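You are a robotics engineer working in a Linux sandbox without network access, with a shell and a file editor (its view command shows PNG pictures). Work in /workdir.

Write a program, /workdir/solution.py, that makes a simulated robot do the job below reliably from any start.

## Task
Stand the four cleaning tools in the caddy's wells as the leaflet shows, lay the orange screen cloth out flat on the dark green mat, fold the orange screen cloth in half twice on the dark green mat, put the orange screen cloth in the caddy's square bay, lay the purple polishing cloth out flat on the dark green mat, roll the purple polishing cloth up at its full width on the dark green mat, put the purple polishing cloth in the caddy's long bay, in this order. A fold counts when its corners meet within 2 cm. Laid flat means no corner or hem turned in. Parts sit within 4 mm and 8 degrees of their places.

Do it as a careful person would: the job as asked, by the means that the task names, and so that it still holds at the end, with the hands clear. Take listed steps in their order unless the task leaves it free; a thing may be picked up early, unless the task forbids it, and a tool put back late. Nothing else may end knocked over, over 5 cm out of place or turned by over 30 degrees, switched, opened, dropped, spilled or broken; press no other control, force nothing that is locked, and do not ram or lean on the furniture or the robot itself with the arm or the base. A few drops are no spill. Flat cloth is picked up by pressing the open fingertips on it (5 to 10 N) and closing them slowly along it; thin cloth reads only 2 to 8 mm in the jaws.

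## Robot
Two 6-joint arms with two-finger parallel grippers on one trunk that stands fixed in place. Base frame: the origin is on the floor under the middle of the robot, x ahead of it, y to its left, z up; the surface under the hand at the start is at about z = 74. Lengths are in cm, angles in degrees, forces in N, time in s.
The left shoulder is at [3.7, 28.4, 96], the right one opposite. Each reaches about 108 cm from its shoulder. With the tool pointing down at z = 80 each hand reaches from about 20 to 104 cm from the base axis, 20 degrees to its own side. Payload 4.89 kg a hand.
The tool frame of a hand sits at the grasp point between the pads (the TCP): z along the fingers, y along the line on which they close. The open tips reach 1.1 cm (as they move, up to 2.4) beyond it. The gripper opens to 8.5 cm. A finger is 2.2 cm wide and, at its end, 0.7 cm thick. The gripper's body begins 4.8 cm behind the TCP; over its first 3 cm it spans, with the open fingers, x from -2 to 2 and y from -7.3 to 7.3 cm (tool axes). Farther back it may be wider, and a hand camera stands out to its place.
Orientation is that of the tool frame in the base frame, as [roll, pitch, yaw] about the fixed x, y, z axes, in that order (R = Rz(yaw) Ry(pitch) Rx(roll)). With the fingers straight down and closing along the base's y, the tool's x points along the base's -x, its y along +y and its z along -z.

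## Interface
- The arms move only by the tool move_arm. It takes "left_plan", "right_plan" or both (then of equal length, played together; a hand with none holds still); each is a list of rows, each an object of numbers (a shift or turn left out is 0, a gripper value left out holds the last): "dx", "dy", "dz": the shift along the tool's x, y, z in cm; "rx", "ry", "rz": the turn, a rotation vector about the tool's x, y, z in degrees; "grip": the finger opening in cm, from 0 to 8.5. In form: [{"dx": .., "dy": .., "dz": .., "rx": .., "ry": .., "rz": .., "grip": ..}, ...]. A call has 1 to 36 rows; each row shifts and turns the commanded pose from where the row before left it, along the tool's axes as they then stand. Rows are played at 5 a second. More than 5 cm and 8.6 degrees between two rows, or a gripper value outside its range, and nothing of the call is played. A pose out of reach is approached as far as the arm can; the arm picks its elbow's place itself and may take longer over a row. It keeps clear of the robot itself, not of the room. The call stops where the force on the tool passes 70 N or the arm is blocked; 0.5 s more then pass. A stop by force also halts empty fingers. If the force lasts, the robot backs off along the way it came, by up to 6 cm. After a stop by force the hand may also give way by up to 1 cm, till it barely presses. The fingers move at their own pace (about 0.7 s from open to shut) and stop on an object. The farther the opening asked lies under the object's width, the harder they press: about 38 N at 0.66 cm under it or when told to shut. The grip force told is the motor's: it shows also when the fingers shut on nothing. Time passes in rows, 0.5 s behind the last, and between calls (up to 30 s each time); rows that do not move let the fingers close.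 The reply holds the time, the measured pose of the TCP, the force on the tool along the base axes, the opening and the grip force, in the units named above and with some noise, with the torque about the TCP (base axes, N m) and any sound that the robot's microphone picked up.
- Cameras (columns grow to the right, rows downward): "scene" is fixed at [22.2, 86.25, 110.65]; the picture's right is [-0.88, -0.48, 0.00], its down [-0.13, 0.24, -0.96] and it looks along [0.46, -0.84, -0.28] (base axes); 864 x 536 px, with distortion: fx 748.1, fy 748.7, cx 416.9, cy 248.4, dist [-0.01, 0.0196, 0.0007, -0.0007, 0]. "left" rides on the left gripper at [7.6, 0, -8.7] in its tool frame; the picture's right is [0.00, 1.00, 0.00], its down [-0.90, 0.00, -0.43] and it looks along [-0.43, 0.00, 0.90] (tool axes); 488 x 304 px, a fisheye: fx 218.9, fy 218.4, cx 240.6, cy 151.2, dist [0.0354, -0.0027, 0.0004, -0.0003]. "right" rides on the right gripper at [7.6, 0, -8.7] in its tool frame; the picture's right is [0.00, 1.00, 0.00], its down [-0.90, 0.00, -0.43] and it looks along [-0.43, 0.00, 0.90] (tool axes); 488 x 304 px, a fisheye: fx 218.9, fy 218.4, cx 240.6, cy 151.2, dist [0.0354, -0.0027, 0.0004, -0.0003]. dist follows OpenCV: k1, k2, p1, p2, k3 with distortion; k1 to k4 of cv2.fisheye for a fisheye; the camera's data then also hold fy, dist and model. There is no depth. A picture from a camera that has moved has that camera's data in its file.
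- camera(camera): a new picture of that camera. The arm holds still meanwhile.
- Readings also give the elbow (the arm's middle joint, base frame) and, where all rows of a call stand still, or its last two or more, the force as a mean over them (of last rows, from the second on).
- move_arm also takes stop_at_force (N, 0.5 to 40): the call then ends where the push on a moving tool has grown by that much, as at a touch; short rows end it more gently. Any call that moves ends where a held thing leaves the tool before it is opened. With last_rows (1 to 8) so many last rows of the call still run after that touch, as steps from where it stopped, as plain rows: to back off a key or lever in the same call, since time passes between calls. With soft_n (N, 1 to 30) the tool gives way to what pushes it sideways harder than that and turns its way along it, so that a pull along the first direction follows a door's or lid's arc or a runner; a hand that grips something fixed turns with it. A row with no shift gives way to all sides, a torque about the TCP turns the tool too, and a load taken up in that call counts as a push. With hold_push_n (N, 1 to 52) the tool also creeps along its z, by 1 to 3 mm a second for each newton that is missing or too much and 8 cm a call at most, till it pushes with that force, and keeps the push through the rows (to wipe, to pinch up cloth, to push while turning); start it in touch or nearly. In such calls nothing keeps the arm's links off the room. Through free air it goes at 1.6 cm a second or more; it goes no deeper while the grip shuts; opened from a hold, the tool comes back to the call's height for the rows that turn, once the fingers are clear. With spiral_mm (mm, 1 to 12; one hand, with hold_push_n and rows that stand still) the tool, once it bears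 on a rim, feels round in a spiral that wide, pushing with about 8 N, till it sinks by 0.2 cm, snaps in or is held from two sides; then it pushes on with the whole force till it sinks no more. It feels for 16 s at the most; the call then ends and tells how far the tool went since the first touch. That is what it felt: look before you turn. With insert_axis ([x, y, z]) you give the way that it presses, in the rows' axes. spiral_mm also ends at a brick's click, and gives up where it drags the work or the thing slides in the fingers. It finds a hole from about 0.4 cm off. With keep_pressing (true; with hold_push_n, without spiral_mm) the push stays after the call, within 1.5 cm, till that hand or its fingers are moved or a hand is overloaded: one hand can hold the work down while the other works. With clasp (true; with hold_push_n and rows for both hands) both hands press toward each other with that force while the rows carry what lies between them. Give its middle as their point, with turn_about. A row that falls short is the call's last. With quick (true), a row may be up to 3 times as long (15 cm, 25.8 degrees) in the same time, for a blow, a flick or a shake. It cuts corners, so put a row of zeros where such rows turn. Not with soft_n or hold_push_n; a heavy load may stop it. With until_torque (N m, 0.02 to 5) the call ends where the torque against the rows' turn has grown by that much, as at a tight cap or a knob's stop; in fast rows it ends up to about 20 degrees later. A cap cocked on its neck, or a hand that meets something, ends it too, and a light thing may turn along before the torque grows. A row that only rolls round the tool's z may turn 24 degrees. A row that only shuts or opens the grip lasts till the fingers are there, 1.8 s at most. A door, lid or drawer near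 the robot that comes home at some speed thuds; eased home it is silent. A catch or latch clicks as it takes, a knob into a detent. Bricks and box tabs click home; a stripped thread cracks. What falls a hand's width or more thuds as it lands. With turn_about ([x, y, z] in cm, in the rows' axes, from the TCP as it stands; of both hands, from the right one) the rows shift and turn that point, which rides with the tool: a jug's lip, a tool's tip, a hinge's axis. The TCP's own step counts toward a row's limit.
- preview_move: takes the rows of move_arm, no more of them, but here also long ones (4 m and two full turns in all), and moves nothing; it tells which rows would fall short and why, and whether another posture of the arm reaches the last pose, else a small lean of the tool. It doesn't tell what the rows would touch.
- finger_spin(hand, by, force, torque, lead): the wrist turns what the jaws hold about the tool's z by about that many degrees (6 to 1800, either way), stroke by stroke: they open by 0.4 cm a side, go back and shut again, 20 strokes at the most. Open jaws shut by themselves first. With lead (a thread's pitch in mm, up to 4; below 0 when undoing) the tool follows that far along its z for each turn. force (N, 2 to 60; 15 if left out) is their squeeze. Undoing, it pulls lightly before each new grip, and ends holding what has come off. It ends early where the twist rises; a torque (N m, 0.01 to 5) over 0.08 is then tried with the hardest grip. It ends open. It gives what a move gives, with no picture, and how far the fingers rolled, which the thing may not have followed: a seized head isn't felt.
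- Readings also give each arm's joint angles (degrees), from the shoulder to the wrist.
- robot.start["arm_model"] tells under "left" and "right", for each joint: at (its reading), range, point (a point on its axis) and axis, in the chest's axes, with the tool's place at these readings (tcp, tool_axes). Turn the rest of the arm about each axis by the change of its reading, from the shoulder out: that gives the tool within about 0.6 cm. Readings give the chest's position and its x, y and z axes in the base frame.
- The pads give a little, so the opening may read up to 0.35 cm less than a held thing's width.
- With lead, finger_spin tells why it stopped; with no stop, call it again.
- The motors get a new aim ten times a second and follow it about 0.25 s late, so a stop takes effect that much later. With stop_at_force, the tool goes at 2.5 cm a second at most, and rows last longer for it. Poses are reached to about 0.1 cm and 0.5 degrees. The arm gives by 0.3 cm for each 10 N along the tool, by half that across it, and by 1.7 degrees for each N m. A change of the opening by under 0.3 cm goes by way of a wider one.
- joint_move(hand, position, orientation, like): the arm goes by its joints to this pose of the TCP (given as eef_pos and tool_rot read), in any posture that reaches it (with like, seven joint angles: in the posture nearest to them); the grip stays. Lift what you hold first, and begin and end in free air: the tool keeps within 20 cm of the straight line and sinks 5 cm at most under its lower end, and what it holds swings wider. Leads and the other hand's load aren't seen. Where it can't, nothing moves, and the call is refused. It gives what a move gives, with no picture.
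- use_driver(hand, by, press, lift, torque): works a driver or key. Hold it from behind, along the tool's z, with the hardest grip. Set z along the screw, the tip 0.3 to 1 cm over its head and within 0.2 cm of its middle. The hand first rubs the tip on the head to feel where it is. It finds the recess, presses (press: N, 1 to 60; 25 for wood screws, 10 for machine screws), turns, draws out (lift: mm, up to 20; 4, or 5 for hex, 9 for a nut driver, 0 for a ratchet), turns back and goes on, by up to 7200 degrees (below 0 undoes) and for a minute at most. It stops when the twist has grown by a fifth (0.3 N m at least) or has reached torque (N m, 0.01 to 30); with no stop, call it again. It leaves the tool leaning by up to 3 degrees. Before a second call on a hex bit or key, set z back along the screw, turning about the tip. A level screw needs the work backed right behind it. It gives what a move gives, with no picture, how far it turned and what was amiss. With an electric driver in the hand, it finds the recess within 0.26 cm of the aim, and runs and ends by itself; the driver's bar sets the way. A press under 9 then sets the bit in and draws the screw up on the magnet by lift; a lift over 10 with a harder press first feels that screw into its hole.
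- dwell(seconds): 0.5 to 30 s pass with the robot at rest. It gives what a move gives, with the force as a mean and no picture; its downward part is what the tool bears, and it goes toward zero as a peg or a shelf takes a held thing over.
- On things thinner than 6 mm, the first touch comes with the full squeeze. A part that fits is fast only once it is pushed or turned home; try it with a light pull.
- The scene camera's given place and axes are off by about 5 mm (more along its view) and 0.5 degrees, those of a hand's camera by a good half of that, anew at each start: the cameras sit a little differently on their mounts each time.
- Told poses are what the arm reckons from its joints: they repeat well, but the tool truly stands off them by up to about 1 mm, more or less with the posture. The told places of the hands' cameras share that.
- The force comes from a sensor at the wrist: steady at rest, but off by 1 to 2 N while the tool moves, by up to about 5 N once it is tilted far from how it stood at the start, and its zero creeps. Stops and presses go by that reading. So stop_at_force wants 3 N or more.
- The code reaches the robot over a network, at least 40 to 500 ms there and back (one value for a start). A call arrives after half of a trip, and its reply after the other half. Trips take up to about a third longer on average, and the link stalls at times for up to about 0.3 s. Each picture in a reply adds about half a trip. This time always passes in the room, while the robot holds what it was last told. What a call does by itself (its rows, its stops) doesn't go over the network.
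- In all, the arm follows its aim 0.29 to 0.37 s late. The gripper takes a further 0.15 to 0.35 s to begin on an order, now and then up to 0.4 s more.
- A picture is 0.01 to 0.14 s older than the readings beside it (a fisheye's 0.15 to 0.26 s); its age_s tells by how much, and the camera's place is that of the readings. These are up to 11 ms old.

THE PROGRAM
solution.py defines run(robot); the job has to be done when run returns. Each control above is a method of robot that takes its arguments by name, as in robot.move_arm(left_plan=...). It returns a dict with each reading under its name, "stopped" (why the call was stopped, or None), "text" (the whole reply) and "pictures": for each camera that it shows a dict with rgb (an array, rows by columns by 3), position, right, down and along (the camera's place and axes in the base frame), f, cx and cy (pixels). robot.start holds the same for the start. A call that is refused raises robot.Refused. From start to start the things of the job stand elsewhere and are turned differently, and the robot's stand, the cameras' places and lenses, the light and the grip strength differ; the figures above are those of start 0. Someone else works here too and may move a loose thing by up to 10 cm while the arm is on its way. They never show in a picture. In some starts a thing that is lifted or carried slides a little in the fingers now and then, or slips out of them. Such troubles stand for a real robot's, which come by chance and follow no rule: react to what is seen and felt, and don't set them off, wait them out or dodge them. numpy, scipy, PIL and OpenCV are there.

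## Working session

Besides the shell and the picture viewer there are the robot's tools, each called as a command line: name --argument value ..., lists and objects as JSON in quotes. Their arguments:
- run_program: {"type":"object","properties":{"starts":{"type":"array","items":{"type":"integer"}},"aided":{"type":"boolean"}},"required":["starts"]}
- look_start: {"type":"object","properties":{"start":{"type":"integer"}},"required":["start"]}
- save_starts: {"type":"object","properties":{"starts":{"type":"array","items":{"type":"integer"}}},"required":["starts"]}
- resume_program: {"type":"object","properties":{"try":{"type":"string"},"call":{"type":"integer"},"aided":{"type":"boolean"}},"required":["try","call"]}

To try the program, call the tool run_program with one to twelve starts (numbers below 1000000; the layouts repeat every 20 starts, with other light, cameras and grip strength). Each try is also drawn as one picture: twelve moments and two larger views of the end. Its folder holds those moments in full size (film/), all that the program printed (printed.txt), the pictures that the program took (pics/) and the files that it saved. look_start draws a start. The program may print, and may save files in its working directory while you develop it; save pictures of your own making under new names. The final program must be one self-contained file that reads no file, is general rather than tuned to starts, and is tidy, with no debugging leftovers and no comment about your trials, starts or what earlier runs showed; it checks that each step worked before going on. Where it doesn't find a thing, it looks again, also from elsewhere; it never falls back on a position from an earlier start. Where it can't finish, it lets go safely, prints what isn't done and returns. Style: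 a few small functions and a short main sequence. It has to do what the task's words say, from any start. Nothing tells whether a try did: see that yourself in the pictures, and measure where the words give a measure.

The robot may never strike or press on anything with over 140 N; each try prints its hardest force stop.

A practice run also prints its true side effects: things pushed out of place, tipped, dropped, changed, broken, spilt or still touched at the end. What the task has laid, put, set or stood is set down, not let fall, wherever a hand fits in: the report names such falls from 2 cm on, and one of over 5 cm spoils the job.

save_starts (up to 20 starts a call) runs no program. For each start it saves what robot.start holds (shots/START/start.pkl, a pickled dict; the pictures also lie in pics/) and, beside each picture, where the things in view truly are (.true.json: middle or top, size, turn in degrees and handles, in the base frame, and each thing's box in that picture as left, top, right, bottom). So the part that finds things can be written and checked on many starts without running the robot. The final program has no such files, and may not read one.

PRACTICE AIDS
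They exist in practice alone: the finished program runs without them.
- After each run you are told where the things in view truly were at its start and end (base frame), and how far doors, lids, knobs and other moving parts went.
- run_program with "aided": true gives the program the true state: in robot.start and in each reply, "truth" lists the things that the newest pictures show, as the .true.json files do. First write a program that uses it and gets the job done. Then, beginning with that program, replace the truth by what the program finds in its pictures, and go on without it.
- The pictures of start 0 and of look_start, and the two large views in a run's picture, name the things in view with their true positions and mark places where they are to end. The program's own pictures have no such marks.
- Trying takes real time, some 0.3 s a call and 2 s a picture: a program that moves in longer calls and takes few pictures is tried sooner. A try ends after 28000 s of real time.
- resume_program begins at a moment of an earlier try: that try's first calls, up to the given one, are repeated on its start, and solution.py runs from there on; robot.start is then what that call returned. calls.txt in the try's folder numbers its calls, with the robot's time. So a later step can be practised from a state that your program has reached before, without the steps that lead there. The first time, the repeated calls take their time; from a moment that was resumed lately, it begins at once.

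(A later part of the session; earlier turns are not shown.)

View /workdir/v/a.png

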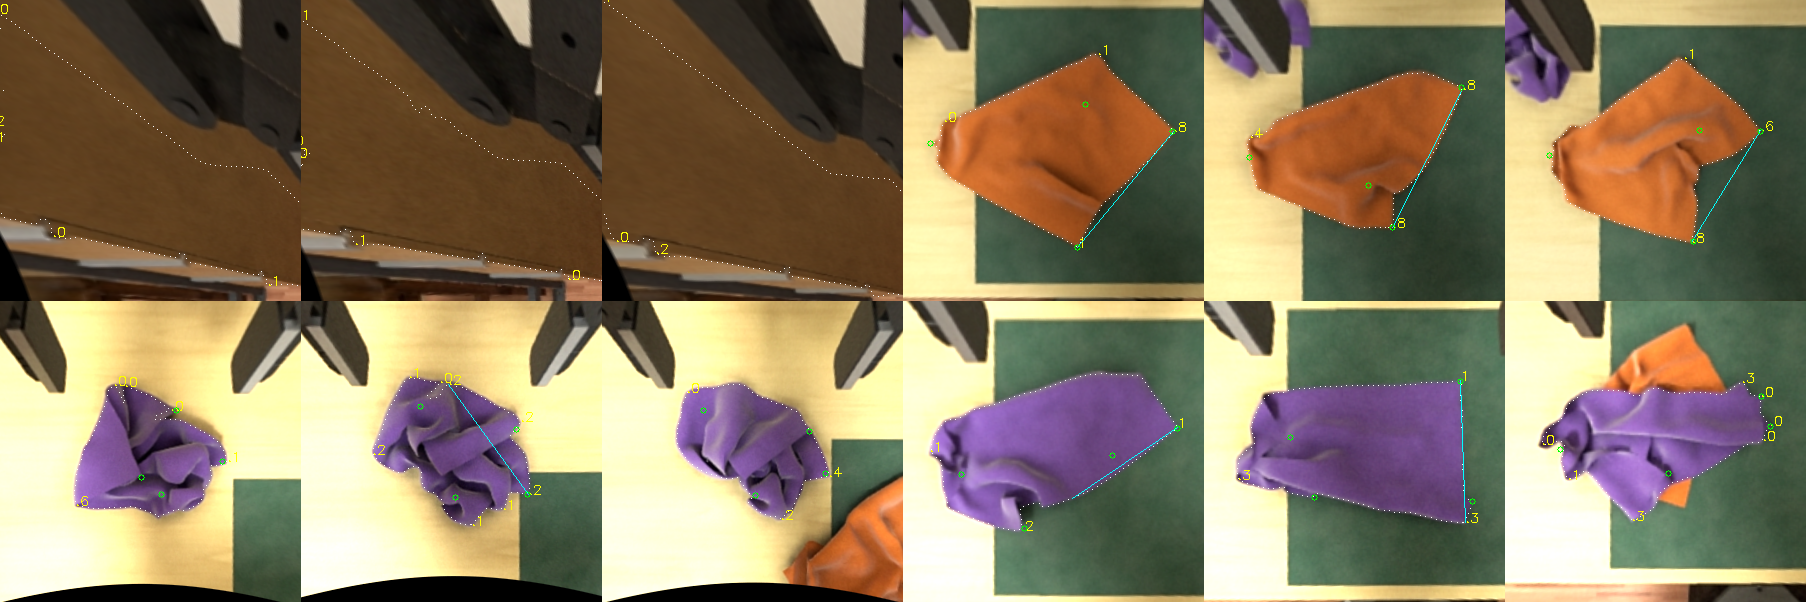

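```bash
cd /workdir && ls && ls runs && wc -l src/* && cat src/10_core.py src/20_view.py
```

```text
dev.py
pics
runs
shots
solution.py
src
start0
t1.py
t2.py
tr.py
v
002_start0
003_start0
003_start12
003_start19
003_start5
004_start1
004_start14
004_start16
004_start17
004_start6
004_start9
005_start0
005_start11
005_start2
005_start3
005_start5
005_start7
006_start0
006_start3
006_start4
006_start9
  155 src/10_core.py
  179 src/20_view.py
  213 src/30_caddy.py
  287 src/40_tools.py
  241 src/50_cloth.py
   33 src/base0.py
   41 src/dbg.py
   29 src/main_t.py
 1178 total
"""Packs the cleaning caddy: four tools in their wells, one cloth folded, one rolled.

Lengths are in cm and angles in degrees, in the robot's base frame unless said otherwise.
"""
from collections import namedtuple

import cv2
import numpy as np
from scipy import ndimage
from scipy.optimize import least_squares
from scipy.spatial.transform import Rotation

HANDS = ("left", "right")
SIDE = {"left": 1, "right": -1}
TABLE = 74.0
TRAVEL = TABLE + 22          # a height of the TCP that clears all that stands on the table
OPEN = 8.5
UP = np.array([0.0, 0.0, 1.0])


class Failed(Exception):
    """A step could not be done."""


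# ---------------------------------------------------------------- geometry

def unit(v):
    return np.asarray(v, float) / (np.linalg.norm(v) + 1e-9)


def dist(a, b):
    return np.linalg.norm(np.subtract(a, b), axis=-1)


def heading(angle):
    return np.array([np.cos(np.radians(angle)), np.sin(np.radians(angle))])


def bearing(v):
    return np.degrees(np.arctan2(v[1], v[0]))


def wrap(angle, period=360):
    return (angle + period / 2) % period - period / 2


def turned(xy, angle):
    c, s = heading(angle)
    return np.asarray(xy, float) @ np.array([[c, s], [-s, c]])


def at(xy, z):
    """Points of the plane, lifted to the height z."""
    xy = np.asarray(xy, float)[..., :2]
    return np.concatenate([xy, np.broadcast_to(z, xy.shape[:-1])[..., None]], -1)


# ---------------------------------------------------------------- arms

DOWN = Rotation.from_euler("y", 180, degrees=True)
Pose = namedtuple("Pose", "pos rot grip", defaults=(None, None, None))


def leaning(towards, angle):
    """The turn that tips what is upright towards a level direction."""
    return Rotation.from_rotvec(np.cross(UP, at(unit(towards), 0)) * angle, degrees=True)


def facing(yaw=0.0, lean=0.0):
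    """Fingers down and camera looking along yaw, the wrist leaning that way by lean."""
    return leaning(heading(yaw), lean) * Rotation.from_euler("z", yaw, degrees=True) * DOWN


def lean_and_yaw(rot):
    q = (rot * DOWN.inv()).as_quat()
    yaw = wrap(2 * np.degrees(np.arctan2(q[2], q[3])))
    return np.append((rot * facing(yaw).inv()).as_rotvec(degrees=True), yaw)


class Rig:
    """The robot, moved by poses in the base frame."""

    def __init__(self, robot):
        self.robot, self.state, self.settled = robot, robot.start, False
        self.mount = {hand: np.zeros(6) for hand in HANDS}
        self.asked = {hand: self.width(hand) if self.state[hand + "_grip_force"] < 5 else 0.0 for hand in HANDS}

    def pos(self, hand):
        return np.array(self.state[hand + "_eef_pos"], float)

    def rot(self, hand):
        return Rotation.from_euler("xyz", self.state[hand + "_tool_rot"], degrees=True)

    def width(self, hand):
        return self.state[hand + "_grip_width"]

    def force(self, hand):
        return np.array(self.state.get(hand + "_mean force", self.state[hand + "_contact_force"]), float)

    def settle(self):
        if not self.settled:
            self.state, self.settled = self.robot.dwell(seconds=0.5), True

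    def look(self, hand):
        self.settle()
        picture = self.robot.camera(camera=hand)["pictures"][hand]
        return View(picture, self.mount[hand], Pose(self.pos(hand), self.rot(hand), self.width(hand)))

    def rows(self, paths, speed):
        """Rows that take the hands through their poses in step; a wrist never turns round the back."""
        now = {h: (self.pos(h), lean_and_yaw(self.rot(h)), self.asked[h]) for h in paths}
        rows = {h: [] for h in paths}
        for poses in zip(*paths.values()):
            goal = {h: (now[h][0] if p.pos is None else np.asarray(p.pos, float),
                        now[h][1] if p.rot is None else lean_and_yaw(p.rot),
                        now[h][2] if p.grip is None else p.grip) for h, p in zip(paths, poses)}
            count = int(max(max(dist(now[h][0], goal[h][0]) * 5 / speed,
                                (dist(now[h][1][:3], goal[h][1][:3]) + abs(now[h][1][3] - goal[h][1][3])) / 8.5)
                            for h in paths)) + 1
            for h in paths:
                places, angles, grips = (np.linspace(a, b, count + 1) for a, b in zip(now[h], goal[h]))
                rots = [Rotation.from_rotvec(a[:3], degrees=True) * facing(a[3]) for a in angles]
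                for i in range(count):
                    back = rots[i].inv()
                    step = [*back.apply(places[i + 1] - places[i]), *(back * rots[i + 1]).as_rotvec(degrees=True),
                            np.clip(grips[i + 1], 0, OPEN)]
                    rows[h].append(dict(zip(("dx", "dy", "dz", "rx", "ry", "rz", "grip"), map(float, step))))
            now = goal
        return rows

    def play(self, rows, **options):
        """Plays rows for the named hands. Tells why it stopped, if it did."""
        for first in range(0, len(next(iter(rows.values()))), 36):
            part = {h: r[first:first + 36] for h, r in rows.items()}
            self.state = self.robot.move_arm(**{h + "_plan": r for h, r in part.items()}, **options)
            self.settled = False
            self.asked.update({h: r[-1].get("grip", self.asked[h]) for h, r in part.items()})
            if self.state["stopped"]:
                break
        return self.state["stopped"]

    def move(self, paths, speed=24.0, **options):
        """Takes each named hand through its pose or list of poses."""
        return self.play(self.rows({h: [p] if isinstance(p, Pose) else p for h, p in paths.items()}, speed), **options)

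    def grip(self, hands, opening, rows, **options):
        """Brings the fingers of one hand, or of several, to an opening over so many rows."""
        hands = [hands] if hands in HANDS else hands
        return self.play({h: [{"grip": float(g)} for g in np.linspace(min(self.width(h), OPEN), opening, rows + 1)[1:]]
                          for h in hands}, **options)

    def still(self, hand, rows, **options):
        return self.play({hand: [{}] * rows}, **options)


# ---------------------------------------------------------------- pictures

WOOD = np.array([200.0, 178.0, 122.0])      # pictures are balanced so that the table has this colour


def tip_reach(opening):
    """How far the fingertips reach beyond the TCP."""
    return np.interp(opening, [0, 2, 4, 6, 8.5], [2.4, 2.35, 2.15, 1.8, 1.1])


def sample(image, pixels):
    """The image's values at sub-pixel places; zero outside it."""
    pixels = np.asarray(pixels, np.float32)
    flat = pixels.reshape(-1, 2)
    padded = np.resize(flat, (len(flat) // 1024 + 1, 1024, 2))
    values = cv2.remap(image.astype(np.float32), padded, None, cv2.INTER_LINEAR)
    return values.reshape(-1, *image.shape[2:])[:len(flat)].reshape(pixels.shape[:-1] + image.shape[2:])


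def grown(mask, radius):
    """The mask widened by so many pixels, or narrowed if that is negative."""
    disc = cv2.getStructuringElement(cv2.MORPH_ELLIPSE, (2 * int(abs(radius)) + 1,) * 2)
    return (cv2.dilate if radius > 0 else cv2.erode)(mask.astype(np.uint8), disc) > 0


def largest(mask):
    labels, count = ndimage.label(mask)
    return labels == 1 + np.argmax(np.bincount(labels.ravel())[1:]) if count else mask


class View:
    """A picture of a hand's camera; mount is the camera's shift and turn from its told place."""

    def __init__(self, picture, mount, hand_pose):
        self.picture, self.hand_pose = picture, hand_pose
        self.centre = np.array([picture["cx"], picture["cy"]])
        self.focal = np.array([picture["f"], picture["fy"]])
        self.remount(mount)
        self.free = self.unhidden()
        self.balance(np.ones(3))
        wood = self.colour(45, 13, 0.2, 0.6, 0.3)
        if wood.sum() > 1500:
            self.balance(WOOD / np.median(self.rgb[wood], 0))

    def remount(self, mount):
        axes = np.array([self.picture[k] for k in ("right", "down", "along")], float)
        self.eye = np.array(self.picture["position"], float) + mount[:3] @ axes
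        self.axes = Rotation.from_rotvec(mount[3:], degrees=True).as_matrix() @ axes

    def balance(self, gains):
        self.rgb = (self.picture["rgb"] * gains).astype(np.float32)
        hsv = cv2.cvtColor(cv2.GaussianBlur(self.rgb, (0, 0), 0.6) / 255, cv2.COLOR_RGB2HSV)
        self.hue, self.sat, self.val = cv2.split(hsv)

    def colour(self, hue, spread, min_sat, max_sat=1.0, min_val=0.06, max_val=9.0):
        return (self.free & (abs(wrap(self.hue - hue)) <= spread) & (self.sat >= min_sat) & (self.sat <= max_sat)
                & (self.val >= min_val) & (self.val <= max_val))

    def unhidden(self):
        """Where the picture shows the room, not the gripper or the lens's rim."""
        pos, rot, opening = self.hand_pose
        gap, tip = opening / 2 - 0.1, tip_reach(opening) + 0.1
        hidden = np.zeros(self.picture["rgb"].shape[:2], np.uint8)
        finger = [(1.25, gap, tip), (1.25, gap + 1.5, tip), (1.25, gap, tip - 4), (1.25, gap + 1.9, tip - 4)]
        links = [(1.7, gap, tip - 3.8), (1.7, gap + 3.3, tip - 4.2), (2.1, 0.6, -7), (2.1, gap + 3.6, -8)]
        body = [(3.2, 0, -5.7), (3.2, 4, -5.7), (1, 0, -5.7), (1, 4, -5.7), (4, 0, -9), (4, 4, -9)]
        for part in (finger, links, body):
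            for side in (1, -1):
                corners = np.vstack([np.multiply(part, (1, side, 1)), np.multiply(part, (-1, side, 1))])
                outline = cv2.convexHull(self.pixels(pos + rot.apply(corners)).astype(np.int32))
                cv2.fillConvexPoly(hidden, outline, 1)
        rows, columns = np.indices(hidden.shape)
        return (hidden == 0) & (np.hypot(columns - self.centre[0], rows - self.centre[1]) < 1.12 * self.focal[0])

    def bent(self, angle):
        return angle * np.polyval([*self.picture["dist"][3::-1], 1.0], angle * angle)

    def pixels(self, points):
        q = (np.asarray(points, float) - self.eye) @ self.axes.T
        off = np.hypot(q[..., 0], q[..., 1]) + 1e-9
        return self.centre + self.focal * q[..., :2] * (self.bent(np.arctan2(off, q[..., 2])) / off)[..., None]

    def rays(self, pixels):
        q = (np.asarray(pixels, float) - self.centre) / self.focal
        off = np.linalg.norm(q, axis=-1) + 1e-9
        angles = np.linspace(0, 1.6, 400)
        angle = np.interp(off, self.bent(angles), angles)
        return at(q * (np.sin(angle) / off)[..., None], np.cos(angle)) @ self.axes

    def on_plane(self, pixels, z=TABLE):
        rays = self.rays(pixels)
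        return self.eye[:2] + rays[..., :2] * ((z - self.eye[2]) / np.minimum(rays[..., 2], -0.05))[..., None]

    def patch(self, mask, z=TABLE):
        """The places, at the height z, of a mask's pixels."""
        return self.on_plane(np.argwhere(mask)[:, ::-1], z)

    def across(self, points, normals, reach):
        """Lines of pixels, four to a pixel, through level edges and along their normals."""
        middle = self.pixels(points)
        along = self.pixels(points + at(turned(normals, 90), 0) * 0.1) - middle
        out = turned(along, 90) / np.linalg.norm(along, axis=-1, keepdims=True)
        out *= np.sign(np.sum(out * (self.pixels(points + at(normals, 0) * 0.1) - middle), -1, keepdims=True))
        return middle[:, None] + out[:, None] * np.linspace(-reach, reach, 8 * reach + 1)[:, None]


# ---------------------------------------------------------------- the mat and the cameras' mounts

Frame = namedtuple("Frame", "centre yaw")


def placed(frame, xy):
    return frame.centre + turned(xy, frame.yaw)


def within(frame, xy):
    return turned(np.asarray(xy)[..., :2] - frame.centre, -frame.yaw)


def green(view):
    return view.colour(145, 40, 0.17, 0.7, 0.08, 0.6)


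def wooden(view):
    return view.colour(43, 10, 0.25, 0.6, 0.3)


def outline(size, step):
    """Points round a rectangle, with their outward normals."""
    points, normals = [], []
    for normal in np.array([(1, 0), (0, 1), (-1, 0), (0, -1)]):
        half = abs(normal[::-1] @ size) / 2 - 0.6
        for s in np.arange(-half, half, step):
            points.append(normal * size / 2 + normal[::-1] * s)
            normals.append(normal)
    return np.array(points), np.array(normals, float)


def spot_mat(view):
    """The mat's rough frame and size, or None if this view doesn't show all of it."""
    points = view.patch(largest(grown(grown(green(view), -2), 2)))
    if len(points) < 3000:
        return None
    centre, size, yaw = cv2.minAreaRect(points.astype(np.float32))
    size = np.array(size if abs(wrap(yaw, 180)) < 45 else size[::-1])
    return (Frame(np.array(centre), wrap(yaw, 90)), size) if 35 < size.min() and size.max() < 42 else None


def mat_edge(view, mat, size):
    """Pixels on the border between mat and table."""
    points, normals = outline(size, 0.5)
    lines = view.across(at(placed(mat, points), TABLE), turned(normals, mat.yaw), 12)
    red = sample(view.rgb[..., 0], lines)
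    dark, light = red[:, :12].mean(1, keepdims=True), red[:, -12:].mean(1, keepdims=True)
    share = np.clip(((light - red) / (light - dark + 1e-3) - 0.3) / 0.4, 0, 1).mean(1, keepdims=True)
    is_mat, is_wood = sample(green(view), lines), sample(wooden(view), lines)
    clean = (is_mat[:, :12].mean(1) > 0.8) & (is_wood[:, -12:].mean(1) > 0.8) & ((is_mat + is_wood).mean(1) > 0.8)
    return (lines[:, 0] + share * (lines[:, -1] - lines[:, 0]))[clean]


def calibrate(views, mat, size):
    """The mounts with which the mat's edges agree in the views of both hands, and the mat's frame and size."""
    shots = [(k, view, mat_edge(view, mat, size + 0.8)) for k, hand in enumerate(HANDS) for view in views[hand]]

    def misses(p):
        mounts, glare, frame, extent = p[:12].reshape(2, 6), p[12:14], Frame(p[14:16], p[16]), p[17:]
        result = [0.2 * p[:14]]
        for k, view, edge in shots:
            view.remount(mounts[k])
            points = at(view.on_plane(edge), TABLE)
            pixel = dist(points, view.eye) / view.focal[0]
            result.append((abs(within(frame, points)) - extent / 2).max(1) + glare[k] * pixel)
        return np.concatenate(result)

    fit = least_squares(misses, [0] * 14 + [*mat.centre, mat.yaw, *size], loss="soft_l1", f_scale=0.05).x
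    misses(fit)
    return dict(zip(HANDS, fit[:12].reshape(2, 6))), Frame(fit[14:16], fit[16]), fit[17:]
```

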